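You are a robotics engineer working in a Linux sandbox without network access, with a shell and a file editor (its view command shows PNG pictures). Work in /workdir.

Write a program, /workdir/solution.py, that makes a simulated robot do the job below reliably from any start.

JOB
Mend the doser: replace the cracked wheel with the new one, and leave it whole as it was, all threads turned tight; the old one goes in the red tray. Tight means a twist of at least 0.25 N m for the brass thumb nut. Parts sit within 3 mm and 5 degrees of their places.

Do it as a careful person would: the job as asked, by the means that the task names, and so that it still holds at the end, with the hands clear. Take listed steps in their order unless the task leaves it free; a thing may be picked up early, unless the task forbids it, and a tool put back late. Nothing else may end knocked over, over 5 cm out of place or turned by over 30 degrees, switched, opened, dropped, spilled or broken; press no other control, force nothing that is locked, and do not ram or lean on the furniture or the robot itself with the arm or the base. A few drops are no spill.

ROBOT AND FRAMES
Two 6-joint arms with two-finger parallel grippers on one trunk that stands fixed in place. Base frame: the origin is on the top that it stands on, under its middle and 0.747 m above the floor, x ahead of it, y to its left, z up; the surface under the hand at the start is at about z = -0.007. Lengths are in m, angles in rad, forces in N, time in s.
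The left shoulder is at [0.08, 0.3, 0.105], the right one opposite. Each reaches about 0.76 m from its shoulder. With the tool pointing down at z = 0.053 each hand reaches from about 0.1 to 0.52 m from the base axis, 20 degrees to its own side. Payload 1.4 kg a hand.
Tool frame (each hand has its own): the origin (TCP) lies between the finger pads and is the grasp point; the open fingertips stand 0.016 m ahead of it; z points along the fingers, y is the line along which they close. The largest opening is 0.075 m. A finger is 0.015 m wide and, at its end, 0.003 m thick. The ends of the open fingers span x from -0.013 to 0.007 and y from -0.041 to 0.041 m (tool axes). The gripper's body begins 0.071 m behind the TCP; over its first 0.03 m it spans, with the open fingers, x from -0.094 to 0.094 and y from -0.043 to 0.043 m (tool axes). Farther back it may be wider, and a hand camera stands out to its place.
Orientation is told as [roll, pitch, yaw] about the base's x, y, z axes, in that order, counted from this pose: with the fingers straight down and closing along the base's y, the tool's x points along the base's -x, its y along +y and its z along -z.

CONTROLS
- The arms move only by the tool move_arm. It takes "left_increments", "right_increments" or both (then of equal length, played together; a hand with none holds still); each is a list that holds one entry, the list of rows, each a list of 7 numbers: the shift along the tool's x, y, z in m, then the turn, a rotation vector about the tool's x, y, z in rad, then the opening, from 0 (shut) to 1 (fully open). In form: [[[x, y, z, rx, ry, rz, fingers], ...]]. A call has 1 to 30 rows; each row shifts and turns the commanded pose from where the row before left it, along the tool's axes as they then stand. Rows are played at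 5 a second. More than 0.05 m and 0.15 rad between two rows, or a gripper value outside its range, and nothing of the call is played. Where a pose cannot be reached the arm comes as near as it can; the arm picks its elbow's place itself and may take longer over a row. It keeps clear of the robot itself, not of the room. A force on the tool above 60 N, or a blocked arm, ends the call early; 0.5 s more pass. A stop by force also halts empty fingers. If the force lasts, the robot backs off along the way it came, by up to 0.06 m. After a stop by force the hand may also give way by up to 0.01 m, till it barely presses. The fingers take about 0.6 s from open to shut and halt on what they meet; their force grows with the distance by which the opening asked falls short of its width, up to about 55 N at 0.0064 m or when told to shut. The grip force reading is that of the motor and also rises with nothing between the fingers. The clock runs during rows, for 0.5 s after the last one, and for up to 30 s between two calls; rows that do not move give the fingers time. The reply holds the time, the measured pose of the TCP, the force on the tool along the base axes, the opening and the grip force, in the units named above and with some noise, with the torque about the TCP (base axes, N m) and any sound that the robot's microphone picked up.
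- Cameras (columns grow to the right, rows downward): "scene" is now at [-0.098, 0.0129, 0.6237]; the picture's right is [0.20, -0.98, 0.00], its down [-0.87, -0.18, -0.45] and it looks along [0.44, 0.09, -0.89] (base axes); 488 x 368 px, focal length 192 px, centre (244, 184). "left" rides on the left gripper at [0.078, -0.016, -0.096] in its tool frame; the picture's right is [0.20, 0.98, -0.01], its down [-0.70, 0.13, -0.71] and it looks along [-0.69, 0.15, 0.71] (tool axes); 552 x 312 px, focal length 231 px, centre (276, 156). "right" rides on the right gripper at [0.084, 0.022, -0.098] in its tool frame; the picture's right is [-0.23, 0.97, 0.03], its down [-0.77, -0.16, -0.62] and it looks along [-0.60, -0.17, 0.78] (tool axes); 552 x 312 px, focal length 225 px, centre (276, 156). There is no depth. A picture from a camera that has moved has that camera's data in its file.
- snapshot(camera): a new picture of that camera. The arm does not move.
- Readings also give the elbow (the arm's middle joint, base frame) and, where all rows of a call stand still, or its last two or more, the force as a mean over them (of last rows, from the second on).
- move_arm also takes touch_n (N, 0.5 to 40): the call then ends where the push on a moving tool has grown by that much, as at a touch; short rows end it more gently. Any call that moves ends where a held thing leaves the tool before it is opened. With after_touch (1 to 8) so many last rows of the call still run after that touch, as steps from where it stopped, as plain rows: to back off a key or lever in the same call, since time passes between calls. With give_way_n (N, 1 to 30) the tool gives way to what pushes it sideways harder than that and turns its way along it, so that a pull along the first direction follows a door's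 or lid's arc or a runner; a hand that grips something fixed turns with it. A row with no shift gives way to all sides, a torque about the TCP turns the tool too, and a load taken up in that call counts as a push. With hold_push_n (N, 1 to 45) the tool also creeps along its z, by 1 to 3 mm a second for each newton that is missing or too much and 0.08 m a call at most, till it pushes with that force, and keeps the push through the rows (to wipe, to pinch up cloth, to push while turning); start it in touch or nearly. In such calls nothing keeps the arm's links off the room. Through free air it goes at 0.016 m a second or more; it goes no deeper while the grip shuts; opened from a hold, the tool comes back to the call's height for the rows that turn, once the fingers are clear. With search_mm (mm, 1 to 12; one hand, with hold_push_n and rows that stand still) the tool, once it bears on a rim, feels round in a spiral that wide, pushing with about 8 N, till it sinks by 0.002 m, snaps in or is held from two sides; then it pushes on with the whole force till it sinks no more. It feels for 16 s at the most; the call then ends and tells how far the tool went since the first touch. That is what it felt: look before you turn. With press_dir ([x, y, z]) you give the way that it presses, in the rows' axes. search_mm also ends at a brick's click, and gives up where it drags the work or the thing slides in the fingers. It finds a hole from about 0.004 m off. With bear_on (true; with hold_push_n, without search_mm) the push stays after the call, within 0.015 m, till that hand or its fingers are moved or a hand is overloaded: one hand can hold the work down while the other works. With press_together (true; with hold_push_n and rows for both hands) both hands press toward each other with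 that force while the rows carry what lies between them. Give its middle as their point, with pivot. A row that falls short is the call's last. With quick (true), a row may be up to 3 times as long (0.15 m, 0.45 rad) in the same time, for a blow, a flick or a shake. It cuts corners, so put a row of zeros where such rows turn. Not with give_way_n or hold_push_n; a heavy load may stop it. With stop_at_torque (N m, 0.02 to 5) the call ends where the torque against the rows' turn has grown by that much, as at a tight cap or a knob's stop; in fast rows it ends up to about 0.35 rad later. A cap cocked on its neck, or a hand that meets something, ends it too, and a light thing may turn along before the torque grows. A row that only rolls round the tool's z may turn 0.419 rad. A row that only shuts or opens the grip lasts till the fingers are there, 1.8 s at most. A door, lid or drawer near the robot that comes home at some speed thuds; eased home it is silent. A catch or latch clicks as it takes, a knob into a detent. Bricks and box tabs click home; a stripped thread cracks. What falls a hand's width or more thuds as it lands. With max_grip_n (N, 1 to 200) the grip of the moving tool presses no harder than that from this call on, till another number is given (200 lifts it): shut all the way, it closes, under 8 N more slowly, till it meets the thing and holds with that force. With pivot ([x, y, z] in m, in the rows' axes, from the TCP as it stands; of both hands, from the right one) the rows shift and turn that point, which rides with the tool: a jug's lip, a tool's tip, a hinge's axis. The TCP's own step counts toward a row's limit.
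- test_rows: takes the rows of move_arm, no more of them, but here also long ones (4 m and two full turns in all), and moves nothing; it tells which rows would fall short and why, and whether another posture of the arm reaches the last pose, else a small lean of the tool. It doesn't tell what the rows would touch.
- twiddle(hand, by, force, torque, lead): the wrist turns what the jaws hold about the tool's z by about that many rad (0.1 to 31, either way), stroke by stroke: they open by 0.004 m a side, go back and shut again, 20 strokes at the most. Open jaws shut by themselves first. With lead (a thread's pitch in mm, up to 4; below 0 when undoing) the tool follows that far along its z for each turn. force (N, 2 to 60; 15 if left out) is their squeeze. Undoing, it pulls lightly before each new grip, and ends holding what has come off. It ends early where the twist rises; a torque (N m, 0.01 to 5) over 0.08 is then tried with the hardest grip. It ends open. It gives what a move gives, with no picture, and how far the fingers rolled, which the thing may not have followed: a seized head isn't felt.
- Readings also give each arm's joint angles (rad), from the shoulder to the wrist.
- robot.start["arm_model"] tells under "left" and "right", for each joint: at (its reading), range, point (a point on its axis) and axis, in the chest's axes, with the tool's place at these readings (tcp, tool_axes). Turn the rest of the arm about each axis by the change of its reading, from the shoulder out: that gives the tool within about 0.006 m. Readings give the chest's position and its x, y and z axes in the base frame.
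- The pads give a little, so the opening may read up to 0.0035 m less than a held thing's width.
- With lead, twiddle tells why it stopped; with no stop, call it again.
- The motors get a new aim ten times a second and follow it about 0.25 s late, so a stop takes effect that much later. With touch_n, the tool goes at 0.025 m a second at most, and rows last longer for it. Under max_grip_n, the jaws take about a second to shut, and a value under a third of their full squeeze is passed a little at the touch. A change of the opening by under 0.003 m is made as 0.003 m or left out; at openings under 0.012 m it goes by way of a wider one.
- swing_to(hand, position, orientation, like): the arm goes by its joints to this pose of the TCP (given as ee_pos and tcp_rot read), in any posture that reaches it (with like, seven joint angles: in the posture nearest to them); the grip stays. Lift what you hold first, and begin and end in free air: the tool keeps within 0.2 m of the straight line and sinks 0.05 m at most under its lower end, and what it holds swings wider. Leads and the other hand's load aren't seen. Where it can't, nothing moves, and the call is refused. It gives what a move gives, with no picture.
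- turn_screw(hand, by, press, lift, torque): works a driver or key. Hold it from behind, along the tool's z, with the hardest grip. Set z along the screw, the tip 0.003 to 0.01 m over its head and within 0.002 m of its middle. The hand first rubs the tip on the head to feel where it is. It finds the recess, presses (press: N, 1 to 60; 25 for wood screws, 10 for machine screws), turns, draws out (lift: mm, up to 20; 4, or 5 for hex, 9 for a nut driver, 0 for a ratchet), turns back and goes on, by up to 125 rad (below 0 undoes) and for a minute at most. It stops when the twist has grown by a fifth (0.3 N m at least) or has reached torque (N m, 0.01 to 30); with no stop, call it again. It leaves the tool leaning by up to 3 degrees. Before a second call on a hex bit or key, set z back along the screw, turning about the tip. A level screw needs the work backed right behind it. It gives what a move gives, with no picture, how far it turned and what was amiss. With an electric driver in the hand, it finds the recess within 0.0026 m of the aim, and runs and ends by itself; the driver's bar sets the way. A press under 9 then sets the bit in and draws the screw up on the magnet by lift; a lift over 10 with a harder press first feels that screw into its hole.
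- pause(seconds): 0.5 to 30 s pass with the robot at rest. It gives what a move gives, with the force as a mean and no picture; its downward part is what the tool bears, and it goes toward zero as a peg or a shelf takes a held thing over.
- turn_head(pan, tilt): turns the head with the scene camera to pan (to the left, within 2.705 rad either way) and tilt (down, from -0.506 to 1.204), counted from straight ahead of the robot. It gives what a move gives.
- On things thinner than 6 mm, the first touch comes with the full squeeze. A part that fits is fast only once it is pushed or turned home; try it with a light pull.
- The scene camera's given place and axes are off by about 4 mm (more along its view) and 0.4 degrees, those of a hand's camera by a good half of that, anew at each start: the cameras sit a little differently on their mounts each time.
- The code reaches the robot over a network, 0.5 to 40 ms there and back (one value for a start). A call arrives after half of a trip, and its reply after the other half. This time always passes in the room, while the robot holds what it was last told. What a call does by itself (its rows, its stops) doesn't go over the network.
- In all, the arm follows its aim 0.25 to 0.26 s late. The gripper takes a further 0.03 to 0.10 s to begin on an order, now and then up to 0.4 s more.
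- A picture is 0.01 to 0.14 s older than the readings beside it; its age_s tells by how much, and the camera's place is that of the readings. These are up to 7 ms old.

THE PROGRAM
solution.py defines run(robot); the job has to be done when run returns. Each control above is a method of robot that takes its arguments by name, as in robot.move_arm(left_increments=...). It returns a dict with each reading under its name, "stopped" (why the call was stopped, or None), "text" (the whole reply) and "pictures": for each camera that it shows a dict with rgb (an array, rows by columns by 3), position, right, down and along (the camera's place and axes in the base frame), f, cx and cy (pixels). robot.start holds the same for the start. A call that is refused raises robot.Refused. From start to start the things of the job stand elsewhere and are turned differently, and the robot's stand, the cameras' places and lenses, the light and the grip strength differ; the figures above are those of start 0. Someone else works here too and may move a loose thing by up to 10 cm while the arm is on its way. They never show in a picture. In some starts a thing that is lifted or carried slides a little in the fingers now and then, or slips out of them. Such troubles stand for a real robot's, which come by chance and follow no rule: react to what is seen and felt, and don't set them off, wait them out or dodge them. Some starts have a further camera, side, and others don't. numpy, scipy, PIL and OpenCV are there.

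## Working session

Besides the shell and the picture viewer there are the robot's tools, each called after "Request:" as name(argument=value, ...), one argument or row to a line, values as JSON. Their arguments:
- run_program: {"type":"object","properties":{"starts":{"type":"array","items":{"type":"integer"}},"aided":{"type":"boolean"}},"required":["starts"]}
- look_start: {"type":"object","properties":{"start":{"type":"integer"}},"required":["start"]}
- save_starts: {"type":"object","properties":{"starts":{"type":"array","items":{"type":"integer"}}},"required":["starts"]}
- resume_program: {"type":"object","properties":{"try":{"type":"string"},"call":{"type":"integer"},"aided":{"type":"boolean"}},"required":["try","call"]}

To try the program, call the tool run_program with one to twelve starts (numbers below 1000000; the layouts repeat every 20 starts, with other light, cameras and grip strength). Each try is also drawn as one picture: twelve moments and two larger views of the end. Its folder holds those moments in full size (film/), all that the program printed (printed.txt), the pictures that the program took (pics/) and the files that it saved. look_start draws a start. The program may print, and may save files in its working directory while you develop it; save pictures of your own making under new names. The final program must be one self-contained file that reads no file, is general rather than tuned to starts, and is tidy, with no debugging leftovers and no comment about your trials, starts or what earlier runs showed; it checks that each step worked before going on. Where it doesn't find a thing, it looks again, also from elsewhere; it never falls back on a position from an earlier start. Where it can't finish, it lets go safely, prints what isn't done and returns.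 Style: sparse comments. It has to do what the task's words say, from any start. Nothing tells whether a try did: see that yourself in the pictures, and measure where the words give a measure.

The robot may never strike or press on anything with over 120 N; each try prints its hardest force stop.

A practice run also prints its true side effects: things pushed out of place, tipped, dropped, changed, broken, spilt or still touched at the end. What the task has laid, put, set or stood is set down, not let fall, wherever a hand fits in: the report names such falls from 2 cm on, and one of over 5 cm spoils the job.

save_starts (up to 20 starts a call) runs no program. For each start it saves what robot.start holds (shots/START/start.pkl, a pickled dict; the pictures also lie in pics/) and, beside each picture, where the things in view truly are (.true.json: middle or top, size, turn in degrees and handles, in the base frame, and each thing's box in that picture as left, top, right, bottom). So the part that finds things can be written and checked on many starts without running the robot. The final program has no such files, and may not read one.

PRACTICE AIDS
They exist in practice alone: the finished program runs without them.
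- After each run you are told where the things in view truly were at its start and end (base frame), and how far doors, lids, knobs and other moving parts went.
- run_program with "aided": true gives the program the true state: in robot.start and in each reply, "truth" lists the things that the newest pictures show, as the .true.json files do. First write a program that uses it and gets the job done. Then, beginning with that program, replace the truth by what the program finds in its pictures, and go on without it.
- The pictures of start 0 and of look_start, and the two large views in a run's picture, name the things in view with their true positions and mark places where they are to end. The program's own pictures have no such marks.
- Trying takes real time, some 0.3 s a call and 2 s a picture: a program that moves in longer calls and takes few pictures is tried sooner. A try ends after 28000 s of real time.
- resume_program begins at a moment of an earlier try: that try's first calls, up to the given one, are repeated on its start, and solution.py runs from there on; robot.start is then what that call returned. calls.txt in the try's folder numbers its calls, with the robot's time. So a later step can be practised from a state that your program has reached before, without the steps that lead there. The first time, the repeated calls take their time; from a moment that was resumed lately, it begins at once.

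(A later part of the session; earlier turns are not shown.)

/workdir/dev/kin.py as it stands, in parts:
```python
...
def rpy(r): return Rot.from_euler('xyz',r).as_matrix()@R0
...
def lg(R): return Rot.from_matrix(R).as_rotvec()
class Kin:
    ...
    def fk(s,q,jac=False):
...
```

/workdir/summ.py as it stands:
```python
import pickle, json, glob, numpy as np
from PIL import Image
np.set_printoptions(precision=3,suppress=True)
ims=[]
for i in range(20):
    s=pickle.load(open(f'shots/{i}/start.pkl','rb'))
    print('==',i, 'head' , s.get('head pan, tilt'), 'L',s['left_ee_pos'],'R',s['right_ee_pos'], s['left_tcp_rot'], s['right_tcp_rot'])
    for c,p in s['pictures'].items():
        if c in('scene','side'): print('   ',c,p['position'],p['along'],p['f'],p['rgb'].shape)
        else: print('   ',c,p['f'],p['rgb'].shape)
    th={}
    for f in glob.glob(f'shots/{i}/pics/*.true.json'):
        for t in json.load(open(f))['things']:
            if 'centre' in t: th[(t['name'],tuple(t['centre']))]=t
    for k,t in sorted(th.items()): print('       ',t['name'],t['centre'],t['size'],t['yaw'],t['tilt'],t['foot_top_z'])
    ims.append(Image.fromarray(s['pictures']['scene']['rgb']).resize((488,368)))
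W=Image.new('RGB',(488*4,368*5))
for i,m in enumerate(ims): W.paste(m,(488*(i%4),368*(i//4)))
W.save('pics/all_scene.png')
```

View /workdir/pics/s.png

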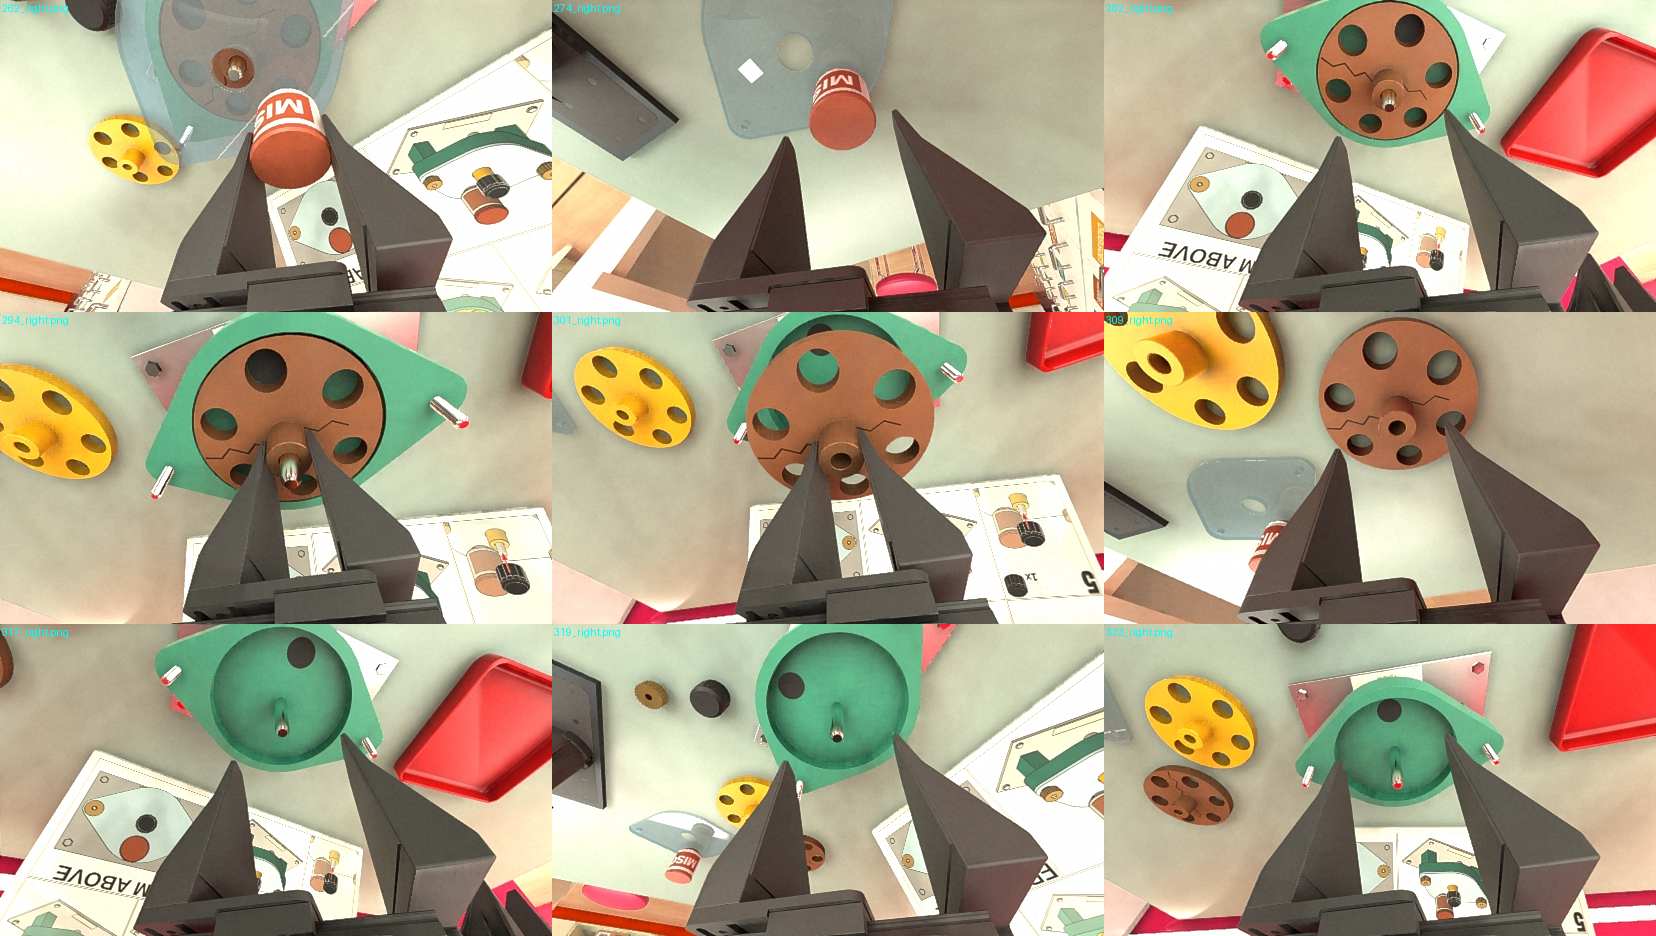

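```bash
cd /workdir
cd dev; cat > an2.py <<'E'
from kin import *
st=pickle.load(open('../shots/11/start.pkl','rb')); K=Kin(st,'right')
_,tr,_=pickle.load(open('../runs/005_start11/snaps.pkl','rb'))
D=[]
for i,(p,R,L) in enumerate(tr):
    q=np.array(L['right_joint angles'])[K.k]; pf,Rf=K.fk(q)
    D.append(np.r_[(np.array(L['right_ee_pos'])-pf),lg(rpy(L['right_tcp_rot'])@Rf.T)]*1000)
    if len(tr)-60<i<len(tr)-44: print(q,L['right_ee_pos'],L['right_tcp_rot'],L['right_elbow'],D[-1].round(1))
print(np.mean(D,0),np.std(D,0))
for run in('004','009'):
    L=pickle.load(open(f'../runs/{run}_start11/snaps.pkl','rb')); L=L if run=='004' else L[0]; D=[]
    for l in L:
        P=l['pic']; p=np.array(l['last']['right_ee_pos']); R=rpy(l['last']['right_tcp_rot']); q=np.array(l['last']['right_joint angles'])[K.k]; pf,Rf=K.fk(q)
        Rc=np.array([P['right'],P['down'],P['along']]).T
        D.append(np.r_[R.T@(P['position']-p),lg(R.T@Rc),Rf.T@(P['position']-pf),lg(Rf.T@Rc)]*1000)
    print(np.mean(D,0).round(1),'\n',np.std(D,0).round(2))
E
python3 an2.py
```

```text
[ 0.291  0.164  1.716  1.271  1.569 -0.009] [0.317, -0.2228, 0.1082] [0.002, 0.011, 0.3] [0.1198, -0.2821, 0.3652] [-0.1  0.2  0.1 -0.5  1.7 -0.1]
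[ 0.295  0.164  1.726  1.271  1.573 -0.005] [0.3148, -0.2234, 0.1062] [-0.002, 0.019, 0.3] [0.1199, -0.2819, 0.366] [ 0.3 -0.2  0.1  0.1 -0.2 -0.1]
[ 0.293  0.166  1.726  1.271  1.571 -0.007] [0.3147, -0.2237, 0.1059] [0.0, 0.021, 0.299] [0.1208, -0.282, 0.3651] [ 0.2 -0.2  0.3  0.1 -0.2 -1.1]
[ 0.291  0.164  1.733  1.271  1.571 -0.007] [0.313, -0.2244, 0.1044] [0.0, 0.028, 0.298] [0.1208, -0.282, 0.3651] [ 0.1  0.1 -0.3 -0.5  1.7 -0.1]
[ 0.291  0.166  1.733  1.271  1.571 -0.007] [0.313, -0.2244, 0.1044] [0.0, 0.028, 0.298] [0.1208, -0.282, 0.3651] [ 0.1  0.1  0.2  0.  -0.3 -0.1]
[ 0.295  0.164  1.733  1.271  1.573 -0.005] [0.313, -0.2239, 0.1045] [-0.002, 0.026, 0.3] [0.1199, -0.2819, 0.3648] [ 0.3 -0.2 -0.2  0.1 -0.3 -0.1]
[ 0.295  0.164  1.733  1.271  1.573 -0.005] [0.313, -0.2235, 0.1045] [-0.002, 0.026, 0.3] [0.1209, -0.282, 0.3649] [ 0.3  0.2 -0.2  0.1 -0.3 -0.1]
[ 0.295  0.164  1.726  1.271  1.573 -0.003] [0.3147, -0.2229, 0.1061] [-0.002, 0.019, 0.3] [0.1209, -0.282, 0.3649] [ 0.3  0.2  0.   0.2 -0.2  1.9]
[ 0.295  0.166  1.717  1.272  1.573 -0.005] [0.3165, -0.2227, 0.1078] [-0.002, 0.012, 0.298] [0.1209, -0.282, 0.3649] [ 0.  -0.1  0.3  0.4 -1.2 -2.1]
[ 0.295  0.164  1.709  1.271  1.573 -0.005] [0.3186, -0.2218, 0.1094] [-0.001, 0.003, 0.3] [0.12, -0.2819, 0.3651] [-0.   0.1 -0.2  0.9  1.  -0.1]
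[ 0.295  0.166  1.7    1.272  1.573 -0.005] [0.3205, -0.2213, 0.1112] [-0.002, -0.003, 0.3] [0.1209, -0.282, 0.3651] [-0.1  0.   0.2 -0.1  0.7 -0.1]
[ 0.293  0.166  1.679  1.267  1.571 -0.005] [0.3266, -0.2196, 0.1156] [0.0, -0.03, 0.298] [0.1209, -0.282, 0.3651] [-0.3  0.1  0.4  0.4 -0.2 -0. ]
[ 0.293  0.166  1.695  1.267  1.571 -0.003] [0.3232, -0.2208, 0.1124] [0.0, -0.014, 0.297] [0.1209, -0.282, 0.3651] [ 0.2 -0.1  0.6  0.3 -0.2  1. ]
[ 0.293  0.166  1.696  1.276  1.571 -0.003] [0.3204, -0.2214, 0.112] [0.0, -0.003, 0.297] [0.1209, -0.282, 0.3651] [-0.3  0.   0.  -0.1  0.8  0.9]
[ 0.291  0.166  1.7    1.285  1.571 -0.005] [0.3179, -0.2229, 0.112] [0.0, 0.009, 0.297] [0.1209, -0.282, 0.3651] [ 0.1  0.1  0.4  0.2 -0.2  0.9]
[ 0.12   -0.0057  0.1365  0.2056  0.0948  0.1371] [0.2292 0.2092 0.2121 0.5309 1.0905 0.9075]
[  78.1   17.6  -97.  -479.6 -650.7 1772.5   78.    17.5  -97.  -479.2 -650.4 1772.8] 
 [0.18 0.2  0.15 0.79 0.93 0.88 0.19 0.21 0.2  1.2  0.77 0.86]
[  78.    17.5  -97.1 -479.8 -651.3 1772.2   77.9   17.6  -97.2 -479.9 -651.2 1772.2] 
 [0.18 0.19 0.12 0.8  0.86 0.76 0.28 0.2  0.26 1.08 1.02 1.12]
```

```bash
cd /workdir; mkdir -p src; cat > src/a_base.py <<'E'
"""Replaces the doser's cracked wheel, guided by the hand cameras."""
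import cv2
import numpy as np
from scipy import ndimage
from scipy.spatial.transform import Rotation

MM = 1e-3
UP = np.array([0.0, 0.0, 1.0])


class Failed(Exception):
    """A step that could not be done."""


# ---------------------------------------------------------------- poses

def rot(v):
    angle = np.sqrt(v[0] ** 2 + v[1] ** 2 + v[2] ** 2)
    if angle < 1e-12:
        return np.eye(3)
    x, y, z = np.asarray(v) / angle
    k = np.array([[0, -z, y], [z, 0, -x], [-y, x, 0]])
    return np.eye(3) + np.sin(angle) * k + (1 - np.cos(angle)) * k @ k


def rotvec(R):
    v = np.array([R[2, 1] - R[1, 2], R[0, 2] - R[2, 0], R[1, 0] - R[0, 1]]) / 2
    sin, cos = np.linalg.norm(v), (np.trace(R) - 1) / 2
    if cos < -0.9:
        return Rotation.from_matrix(R).as_rotvec()
    return v * (np.arctan2(sin, cos) / sin) if sin > 1e-9 else v


def pose(p=(0, 0, 0), turn=(0, 0, 0)):
    T = np.eye(4)
    T[:3, :3], T[:3, 3] = rot(turn), p
    return T


def inv(T):
    out = np.eye(4)
    out[:3, :3], out[:3, 3] = T[:3, :3].T, -T[:3, 3] @ T[:3, :3]
    return out


def apply(T, points):
    return np.asarray(points) @ T[:3, :3].T + T[:3, 3]


def nudged(T, shift=(0, 0, 0), turn=(0, 0, 0)):
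    """T shifted, and turned about its own origin, both in the outer axes."""
    out = T.copy()
    out[:3, :3] = rot(turn) @ T[:3, :3]
    out[:3, 3] += shift
    return out


def raised(T, dz):
    return nudged(T, UP * dz)


def gap(A, B):
    """The shift and turn that nudge A onto B."""
    return np.r_[B[:3, 3] - A[:3, 3], rotvec(B[:3, :3] @ A[:3, :3].T)]


def between(A, B, share):
    d = gap(A, B) * share
    return nudged(A, d[:3], d[3:])


def heading(v):
    return np.arctan2(v[1], v[0])


def wrap(angle, period=2 * np.pi):
    return (angle + period / 2) % period - period / 2


def norm(v):
    return float(np.linalg.norm(v))


def slant(T):
    return float(np.arccos(np.clip(T[2, 2], -1, 1)))


def tool_pose(p, yaw, pitch=0.0):
    """Fingers down, the camera looking along yaw; pitch swings the fingertips forward."""
    T = pose(p, UP * yaw) @ pose(turn=(0, -pitch, 0))
    return T @ np.diag([-1.0, 1, -1, 1])


def jacobian(f, x, step=1e-6):
    y = f(x)
    return y, np.stack([(f(x + step * e) - y) / step for e in np.eye(len(x))], axis=1)


class Chain:
    """Kinematics of one arm."""
    JOINTS = [0, 1, 3, 4, 5, 6]

    def __init__(self, start, side):
        model, chest = start["arm_model"][side], np.array(start["chest position"])
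        self.at = np.array(model["at"])[self.JOINTS]
        self.low, self.high = np.array(model["range"])[self.JOINTS].T
        self.points = np.array(model["point"])[self.JOINTS] + chest
        axes = np.array(model["axis"])[self.JOINTS]
        self.axes = axes / np.linalg.norm(axes, axis=1, keepdims=True)
        turn = Rotation.from_matrix(np.array(model["tool_axes"]).T).as_rotvec()
        self.tool = pose(np.array(model["tcp"]) + chest, turn)
        self.base = self.points[0]
        self.cross = np.array([np.cross(np.eye(3), a) for a in self.axes])
        self.square = self.cross @ self.cross

    def links(self, q):
        d = (q - self.at)[:, None, None]
        steps = np.tile(np.eye(4), (6, 1, 1))
        steps[:, :3, :3] += np.sin(d) * self.cross + (1 - np.cos(d)) * self.square
        steps[:, :3, 3] = self.points - (steps[:, :3, :3] @ self.points[:, :, None])[:, :, 0]
        for i in range(1, 6):
            steps[i] = steps[i - 1] @ steps[i]
        return steps

    def fk(self, q):
        return self.links(q)[5] @ self.tool

    def motion(self, q):
        """The tool's pose and its rate of change with each joint."""
        links = self.links(q)
        T = links[5] @ self.tool
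        axes = (links[:, :3, :3] @ self.axes[:, :, None])[:, :, 0]
        points = (links[:, :3, :3] @ self.points[:, :, None])[:, :, 0] + links[:, :3, 3]
        return T, np.vstack([np.cross(axes, T[:3, 3] - points).T, axes.T])

    def ik(self, T, q):
        for _ in range(25):
            now, J = self.motion(q)
            error = gap(now, T)
            if np.abs(error).max() < 1e-5:
                return q
            step = np.linalg.solve(J.T @ J + 1e-6 * np.eye(6), J.T @ error)
            q = q + step * min(1.0, 0.6 / np.abs(step).max())
        return None

    def margin(self, q):
        return -1.0 if q is None else float(np.minimum(q - self.low, self.high - q).min())
E
cat > dev/collect.py <<'E'

import pickle
np.set_printoptions(precision=4,suppress=True,linewidth=200)
BAND=np.array([6,12,11,7,10,8])*MM
class A:
    def __init__(s,robot,side):
        s.robot,s.side=robot,side; s.K=Chain(robot.start,side); s.read(robot.start); s.cmd=s.q.copy(); s.g=1.
    def read(s,r):
        s.last=r; q=np.array(r[s.side+'_joint angles'])[Chain.JOINTS]
        T=pose(r[s.side+'_ee_pos'],Rotation.from_euler('xyz',r[s.side+'_tcp_rot']).as_rotvec())@np.diag([-1.,1,-1,1]); s.q=s.K.ik(T,q)
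    def polar(s,p,roll,tilt):
        az=heading(p-s.K.base); return tool_pose(p,az,tilt)@pose(turn=UP*roll)
    def solve(s,p,roll,tilt=0):
        for t in np.arange(tilt,0.8,0.05):
            q=s.K.ik(s.polar(p,roll,t),np.r_[s.K.at[:5],0])
            if s.K.margin(q)>0.04: return q
    def rows(s,q,g,n=None):
        dq=q-s.q; goal=q+np.sign(dq)*BAND
        n=n or s.count(q); T=s.K.fk(s.cmd); out=[]
        for i in range(1,n+1):
            N=s.K.fk(s.cmd+(goal-s.cmd)*i/n); D=inv(T)@N; out.append([*map(float,D[:3,3]),*map(float,rotvec(D[:3,:3])),g]); T=N
        s.cmd=goal; s.want=q; s.dq=dq
        return [out]
    def count(s,q):
        d=gap(s.K.fk(s.cmd),s.K.fk(q)); return int(np.ceil(max(norm(d[:3])/0.05,(abs(q-s.cmd)[[0,5]].sum()+0.2)/0.38,1)))
def run(robot):
    arms={k:A(robot,k) for k in('left','right')}; log=[]; tr=[]; things={}
    def snap(a,tag):
        r=robot.snapshot(camera=a.side); log.append(dict(tag=tag,side=a.side,pic=r['pictures'][a.side],last={k:v for k,v in a.last.items() if k!='pictures'},dq=a.dq))
        for t in r['truth']:
            if 'centre' in t: things[t['name']]=t
    def go(goals,g):
        n=max(a.count(q) for a,q in goals)
        r=robot.move_arm(quick=True,**{a.side+'_increments':a.rows(q,g,n) for a,q in goals})
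        for a,q in goals:
            a.read(r); tr.append((a.side,a.q,a.cmd,a.dq))
            extra=[l for l in r['text'].split('\n') if not l.startswith(('left_','right_','chest','head','clock')) and 'joints allow' not in l]
            if extra: print(extra); a.cmd=a.q.copy()
    for roll in (0.55,1.6,-0.55,-1.6):
        go([(a,a.solve(np.array([0.26,a.K.base[1],0.2]),roll*np.sign(a.K.base[1]),0.3)) for a in arms.values()],0.2)
        for a in arms.values(): snap(a,'survey')
    c=things['doser cover']; C=np.array(things['cracked wheel']['centre'] if 'cracked wheel' in things else c['centre']); C[2]=c['foot_top_z'][1]+0.042; y=np.radians(c['yaw']); u=np.array([np.cos(y),np.sin(y),0])
    a=min(arms.values(),key=lambda a:norm(a.K.base-C)); sg=np.sign(a.K.base[1])
    rad=(C-a.K.base)*[1,1,0]; rad/=norm(rad)
    for p,roll in [(C,-1.6),(C+u*0.06,-0.8),(C-u*0.06,-0.3),(C,0),(C-rad*0.04,0.3),(C-u*0.06,0.8),(C+u*0.06,1.2),(C,1.6)]:
        q=a.solve(p,roll*sg)
        if q is not None: go([(a,q)],0.7); snap(a,'doser')
    if 'new wheel' in things:
        W=np.array(things['new wheel']['centre'])
        for z,roll in [(C[2],1.2),(0.11,1.2),(0.075,1.2),(0.075,0.6),(0.075,-1.2)]:
            q=a.solve(np.r_[W[:2],z],roll*sg)
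            if q is not None and (roll>1 or norm((W-a.K.base)[:2])>0.2): go([(a,q)],0.45); snap(a,'wheel')
    start={k:v for k,v in robot.start.items() if k!='pictures'}; start['pictures']={k:robot.start['pictures'][k] for k in arms}
    pickle.dump(dict(start=start,log=log,tr=tr,things=things),open('data.pkl','wb'))
E
cat src/a_base.py dev/collect.py > solution.py
```

```text
(no output)
```

Request:
run_program(
  starts=[0,3,5,1],
  aided=true,
)

```text
start 0: the program ran to its end; ended at 22 s after 38 calls; force stops 0; side effects: none; picture: runs/010_start0/film.png
truly, at the start (base frame, m): new wheel middle [0.154, -0.008, 0.009], turned 24.0 degrees; doser cover middle [0.304, 0.076, 0.088], turned -134.0 degrees; brass thumb nut middle [0.357, 0.131, 0.074], turned -134.0 degrees; brass thumb nut middle [0.25, 0.021, 0.074], turned -134.0 degrees; black doser knob middle [0.304, 0.076, 0.094], turned -134.0 degrees; cracked wheel middle [0.304, 0.076, 0.065], turned -134.0 degrees; red tray top [0.477, 0.322, -0.003], turned -132.0 degrees; red tray middle [0.477, 0.322, 0.006], turned -132.0 degrees; leaflet middle [0.599, -0.124, 0.13], turned -137.0 degrees
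truly, at the end (base frame, m): new wheel middle [0.154, -0.008, 0.009], turned 24.0 degrees; doser cover middle [0.304, 0.076, 0.088], turned -134.0 degrees; brass thumb nut middle [0.25, 0.021, 0.074], turned -134.0 degrees; black doser knob middle [0.304, 0.076, 0.094], turned -134.0 degrees; cracked wheel middle [0.304, 0.076, 0.065], turned -134.0 degrees; red tray top [0.477, 0.322, -0.003], turned -132.0 degrees; leaflet middle [0.599, -0.124, 0.13], turned -137.0 degrees

start 3: the program ran to its end; ended at 21 s after 38 calls; force stops 0; side effects: none; picture: runs/010_start3/film.png
truly, at the start (base frame, m): new wheel middle [0.148, 0.011, 0.008], turned 130.0 degrees; doser cover middle [0.199, 0.229, 0.087], turned -97.0 degrees; black doser knob middle [0.198, 0.229, 0.094], turned -97.0 degrees; cracked wheel middle [0.198, 0.229, 0.064], turned -97.0 degrees; red tray top [0.232, 0.502, -0.005], turned -96.0 degrees; leaflet middle [0.481, 0.301, 0.131], turned -111.0 degrees; red tray middle [0.232, 0.502, 0.003], turned -96.0 degrees; sealed noodle cup middle [0.471, -0.622, 0.301], turned -95.0 degrees
truly, at the end (base frame, m): new wheel middle [0.148, 0.011, 0.008], turned 130.0 degrees; doser cover middle [0.199, 0.229, 0.087], turned -97.0 degrees; brass thumb nut middle [0.189, 0.151, 0.073], turned -97.0 degrees; black doser knob middle [0.198, 0.229, 0.094], turned -97.0 degrees; cracked wheel middle [0.198, 0.229, 0.064], turned -97.0 degrees; red tray top [0.232, 0.502, -0.005], turned -96.0 degrees; sealed noodle cup middle [0.471, -0.622, 0.301], turned -95.0 degrees; leaflet middle [0.481, 0.301, 0.131], turned -111.0 degrees

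start 5: the program ran to its end; ended at 20 s after 38 calls; force stops 0; side effects: none; picture: runs/010_start5/film.png
truly, at the start (base frame, m): new wheel middle [0.353, -0.131, 0.014], turned 57.0 degrees; doser cover middle [0.31, -0.322, 0.091], turned 142.0 degrees; brass thumb nut middle [0.37, -0.369, 0.077], turned 142.0 degrees; brass thumb nut middle [0.251, -0.275, 0.077], turned 142.0 degrees; black doser knob middle [0.31, -0.322, 0.097], turned 142.0 degrees; cracked wheel middle [0.31, -0.322, 0.069], turned 142.0 degrees; red tray middle [0.569, -0.465, 0.01], turned 137.0 degrees; leaflet middle [0.209, -0.623, 0.127], turned 137.0 degrees
truly, at the end (base frame, m): new wheel middle [0.353, -0.131, 0.014], turned 57.0 degrees; doser cover middle [0.31, -0.322, 0.091], turned 142.0 degrees; brass thumb nut middle [0.37, -0.369, 0.077], turned 142.0 degrees; brass thumb nut middle [0.251, -0.275, 0.077], turned 142.0 degrees; black doser knob middle [0.31, -0.322, 0.097], turned 142.0 degrees; cracked wheel middle [0.31, -0.322, 0.069], turned 142.0 degrees; red tray middle [0.569, -0.465, 0.01], turned 137.0 degrees

start 1: the program ran to its end; ended at 22 s after 38 calls; force stops 0; side effects: none; picture: runs/010_start1/film.png
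truly, at the start (base frame, m): new wheel middle [0.37, -0.314, 0.01], turned 57.0 degrees; red tray top [0.255, 0.205, -0.002], turned -92.0 degrees; leaflet middle [0.609, 0.066, 0.134], turned -69.0 degrees
truly, at the end (base frame, m): new wheel middle [0.37, -0.314, 0.01], turned 57.0 degrees; red tray top [0.255, 0.205, -0.002], turned -92.0 degrees; red tray middle [0.255, 0.205, 0.007], turned -92.0 degrees; leaflet middle [0.609, 0.066, 0.134], turned -69.0 degrees
```

```bash
cd /workdir; ls runs; ls -l --time-style=full-iso runs/01*/film.png
```

```text
002_start1
003_start11
004_start11
005_start11
006_start11
007_start11
008_start11
009_start11
010_start0
010_start1
010_start3
010_start5
-rw-r--r-- 1 agent agent  913380 1970-01-01 00:00:00.000000000 +0000 runs/010_start0/film.png
-rw-r--r-- 1 agent agent  972828 1970-01-01 00:00:00.000000000 +0000 runs/010_start1/film.png
-rw-r--r-- 1 agent agent  955626 1970-01-01 00:00:00.000000000 +0000 runs/010_start3/film.png
-rw-r--r-- 1 agent agent 1048952 1970-01-01 00:00:00.000000000 +0000 runs/010_start5/film.png
```

```bash
cd /workdir && ls && cat src/a_base.py && cat dev/collect.py && ls runs | head -50 && nproc && free -g
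```

```text
dev
pics
runs
shots
solution.py
src
start0
summ.py
"""Replaces the doser's cracked wheel, guided by the hand cameras."""
import cv2
import numpy as np
from scipy import ndimage
from scipy.spatial.transform import Rotation

MM = 1e-3
UP = np.array([0.0, 0.0, 1.0])


class Failed(Exception):
    """A step that could not be done."""


# ---------------------------------------------------------------- poses

def rot(v):
    angle = np.sqrt(v[0] ** 2 + v[1] ** 2 + v[2] ** 2)
    if angle < 1e-12:
        return np.eye(3)
    x, y, z = np.asarray(v) / angle
    k = np.array([[0, -z, y], [z, 0, -x], [-y, x, 0]])
    return np.eye(3) + np.sin(angle) * k + (1 - np.cos(angle)) * k @ k


def rotvec(R):
    v = np.array([R[2, 1] - R[1, 2], R[0, 2] - R[2, 0], R[1, 0] - R[0, 1]]) / 2
    sin, cos = np.linalg.norm(v), (np.trace(R) - 1) / 2
    if cos < -0.9:
        return Rotation.from_matrix(R).as_rotvec()
    return v * (np.arctan2(sin, cos) / sin) if sin > 1e-9 else v


def pose(p=(0, 0, 0), turn=(0, 0, 0)):
    T = np.eye(4)
    T[:3, :3], T[:3, 3] = rot(turn), p
    return T


def inv(T):
    out = np.eye(4)
    out[:3, :3], out[:3, 3] = T[:3, :3].T, -T[:3, 3] @ T[:3, :3]
    return out


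def apply(T, points):
    return np.asarray(points) @ T[:3, :3].T + T[:3, 3]


def nudged(T, shift=(0, 0, 0), turn=(0, 0, 0)):
    """T shifted, and turned about its own origin, both in the outer axes."""
    out = T.copy()
    out[:3, :3] = rot(turn) @ T[:3, :3]
    out[:3, 3] += shift
    return out


def raised(T, dz):
    return nudged(T, UP * dz)


def gap(A, B):
    """The shift and turn that nudge A onto B."""
    return np.r_[B[:3, 3] - A[:3, 3], rotvec(B[:3, :3] @ A[:3, :3].T)]


def between(A, B, share):
    d = gap(A, B) * share
    return nudged(A, d[:3], d[3:])


def heading(v):
    return np.arctan2(v[1], v[0])


def wrap(angle, period=2 * np.pi):
    return (angle + period / 2) % period - period / 2


def norm(v):
    return float(np.linalg.norm(v))


def slant(T):
    return float(np.arccos(np.clip(T[2, 2], -1, 1)))


def tool_pose(p, yaw, pitch=0.0):
    """Fingers down, the camera looking along yaw; pitch swings the fingertips forward."""
    T = pose(p, UP * yaw) @ pose(turn=(0, -pitch, 0))
    return T @ np.diag([-1.0, 1, -1, 1])


def jacobian(f, x, step=1e-6):
    y = f(x)
    return y, np.stack([(f(x + step * e) - y) / step for e in np.eye(len(x))], axis=1)


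class Chain:
    """Kinematics of one arm."""
    JOINTS = [0, 1, 3, 4, 5, 6]

    def __init__(self, start, side):
        model, chest = start["arm_model"][side], np.array(start["chest position"])
        self.at = np.array(model["at"])[self.JOINTS]
        self.low, self.high = np.array(model["range"])[self.JOINTS].T
        self.points = np.array(model["point"])[self.JOINTS] + chest
        axes = np.array(model["axis"])[self.JOINTS]
        self.axes = axes / np.linalg.norm(axes, axis=1, keepdims=True)
        turn = Rotation.from_matrix(np.array(model["tool_axes"]).T).as_rotvec()
        self.tool = pose(np.array(model["tcp"]) + chest, turn)
        self.base = self.points[0]
        self.cross = np.array([np.cross(np.eye(3), a) for a in self.axes])
        self.square = self.cross @ self.cross

    def links(self, q):
        d = (q - self.at)[:, None, None]
        steps = np.tile(np.eye(4), (6, 1, 1))
        steps[:, :3, :3] += np.sin(d) * self.cross + (1 - np.cos(d)) * self.square
        steps[:, :3, 3] = self.points - (steps[:, :3, :3] @ self.points[:, :, None])[:, :, 0]
        for i in range(1, 6):
            steps[i] = steps[i - 1] @ steps[i]
        return steps

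    def fk(self, q):
        return self.links(q)[5] @ self.tool

    def motion(self, q):
        """The tool's pose and its rate of change with each joint."""
        links = self.links(q)
        T = links[5] @ self.tool
        axes = (links[:, :3, :3] @ self.axes[:, :, None])[:, :, 0]
        points = (links[:, :3, :3] @ self.points[:, :, None])[:, :, 0] + links[:, :3, 3]
        return T, np.vstack([np.cross(axes, T[:3, 3] - points).T, axes.T])

    def ik(self, T, q):
        for _ in range(25):
            now, J = self.motion(q)
            error = gap(now, T)
            if np.abs(error).max() < 1e-5:
                return q
            step = np.linalg.solve(J.T @ J + 1e-6 * np.eye(6), J.T @ error)
            q = q + step * min(1.0, 0.6 / np.abs(step).max())
        return None

    def margin(self, q):
        return -1.0 if q is None else float(np.minimum(q - self.low, self.high - q).min())

import pickle
np.set_printoptions(precision=4,suppress=True,linewidth=200)
BAND=np.array([6,12,11,7,10,8])*MM
class A:
    def __init__(s,robot,side):
        s.robot,s.side=robot,side; s.K=Chain(robot.start,side); s.read(robot.start); s.cmd=s.q.copy(); s.g=1.
    def read(s,r):
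        s.last=r; q=np.array(r[s.side+'_joint angles'])[Chain.JOINTS]
        T=pose(r[s.side+'_ee_pos'],Rotation.from_euler('xyz',r[s.side+'_tcp_rot']).as_rotvec())@np.diag([-1.,1,-1,1]); s.q=s.K.ik(T,q)
    def polar(s,p,roll,tilt):
        az=heading(p-s.K.base); return tool_pose(p,az,tilt)@pose(turn=UP*roll)
    def solve(s,p,roll,tilt=0):
        for t in np.arange(tilt,0.8,0.05):
            q=s.K.ik(s.polar(p,roll,t),np.r_[s.K.at[:5],0])
            if s.K.margin(q)>0.04: return q
    def rows(s,q,g,n=None):
        dq=q-s.q; goal=q+np.sign(dq)*BAND
        n=n or s.count(q); T=s.K.fk(s.cmd); out=[]
        for i in range(1,n+1):
            N=s.K.fk(s.cmd+(goal-s.cmd)*i/n); D=inv(T)@N; out.append([*map(float,D[:3,3]),*map(float,rotvec(D[:3,:3])),g]); T=N
        s.cmd=goal; s.want=q; s.dq=dq
        return [out]
    def count(s,q):
        d=gap(s.K.fk(s.cmd),s.K.fk(q)); return int(np.ceil(max(norm(d[:3])/0.05,(abs(q-s.cmd)[[0,5]].sum()+0.2)/0.38,1)))
def run(robot):
    arms={k:A(robot,k) for k in('left','right')}; log=[]; tr=[]; things={}
    def snap(a,tag):
        r=robot.snapshot(camera=a.side); log.append(dict(tag=tag,side=a.side,pic=r['pictures'][a.side],last={k:v for k,v in a.last.items() if k!='pictures'},dq=a.dq))
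        for t in r['truth']:
            if 'centre' in t: things[t['name']]=t
    def go(goals,g):
        n=max(a.count(q) for a,q in goals)
        r=robot.move_arm(quick=True,**{a.side+'_increments':a.rows(q,g,n) for a,q in goals})
        for a,q in goals:
            a.read(r); tr.append((a.side,a.q,a.cmd,a.dq))
            extra=[l for l in r['text'].split('\n') if not l.startswith(('left_','right_','chest','head','clock')) and 'joints allow' not in l]
            if extra: print(extra); a.cmd=a.q.copy()
    for roll in (0.55,1.6,-0.55,-1.6):
        go([(a,a.solve(np.array([0.26,a.K.base[1],0.2]),roll*np.sign(a.K.base[1]),0.3)) for a in arms.values()],0.2)
        for a in arms.values(): snap(a,'survey')
    c=things['doser cover']; C=np.array(things['cracked wheel']['centre'] if 'cracked wheel' in things else c['centre']); C[2]=c['foot_top_z'][1]+0.042; y=np.radians(c['yaw']); u=np.array([np.cos(y),np.sin(y),0])
    a=min(arms.values(),key=lambda a:norm(a.K.base-C)); sg=np.sign(a.K.base[1])
    rad=(C-a.K.base)*[1,1,0]; rad/=norm(rad)
    for p,roll in [(C,-1.6),(C+u*0.06,-0.8),(C-u*0.06,-0.3),(C,0),(C-rad*0.04,0.3),(C-u*0.06,0.8),(C+u*0.06,1.2),(C,1.6)]:
        q=a.solve(p,roll*sg)
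        if q is not None: go([(a,q)],0.7); snap(a,'doser')
    if 'new wheel' in things:
        W=np.array(things['new wheel']['centre'])
        for z,roll in [(C[2],1.2),(0.11,1.2),(0.075,1.2),(0.075,0.6),(0.075,-1.2)]:
            q=a.solve(np.r_[W[:2],z],roll*sg)
            if q is not None and (roll>1 or norm((W-a.K.base)[:2])>0.2): go([(a,q)],0.45); snap(a,'wheel')
    start={k:v for k,v in robot.start.items() if k!='pictures'}; start['pictures']={k:robot.start['pictures'][k] for k in arms}
    pickle.dump(dict(start=start,log=log,tr=tr,things=things),open('data.pkl','wb'))
002_start1
003_start11
004_start11
005_start11
006_start11
007_start11
008_start11
009_start11
010_start0
010_start1
010_start3
010_start5
2
               total        used        free      shared  buff/cache   available
Mem:               3           0           3           0           0           3
Swap:              0           0           0
```

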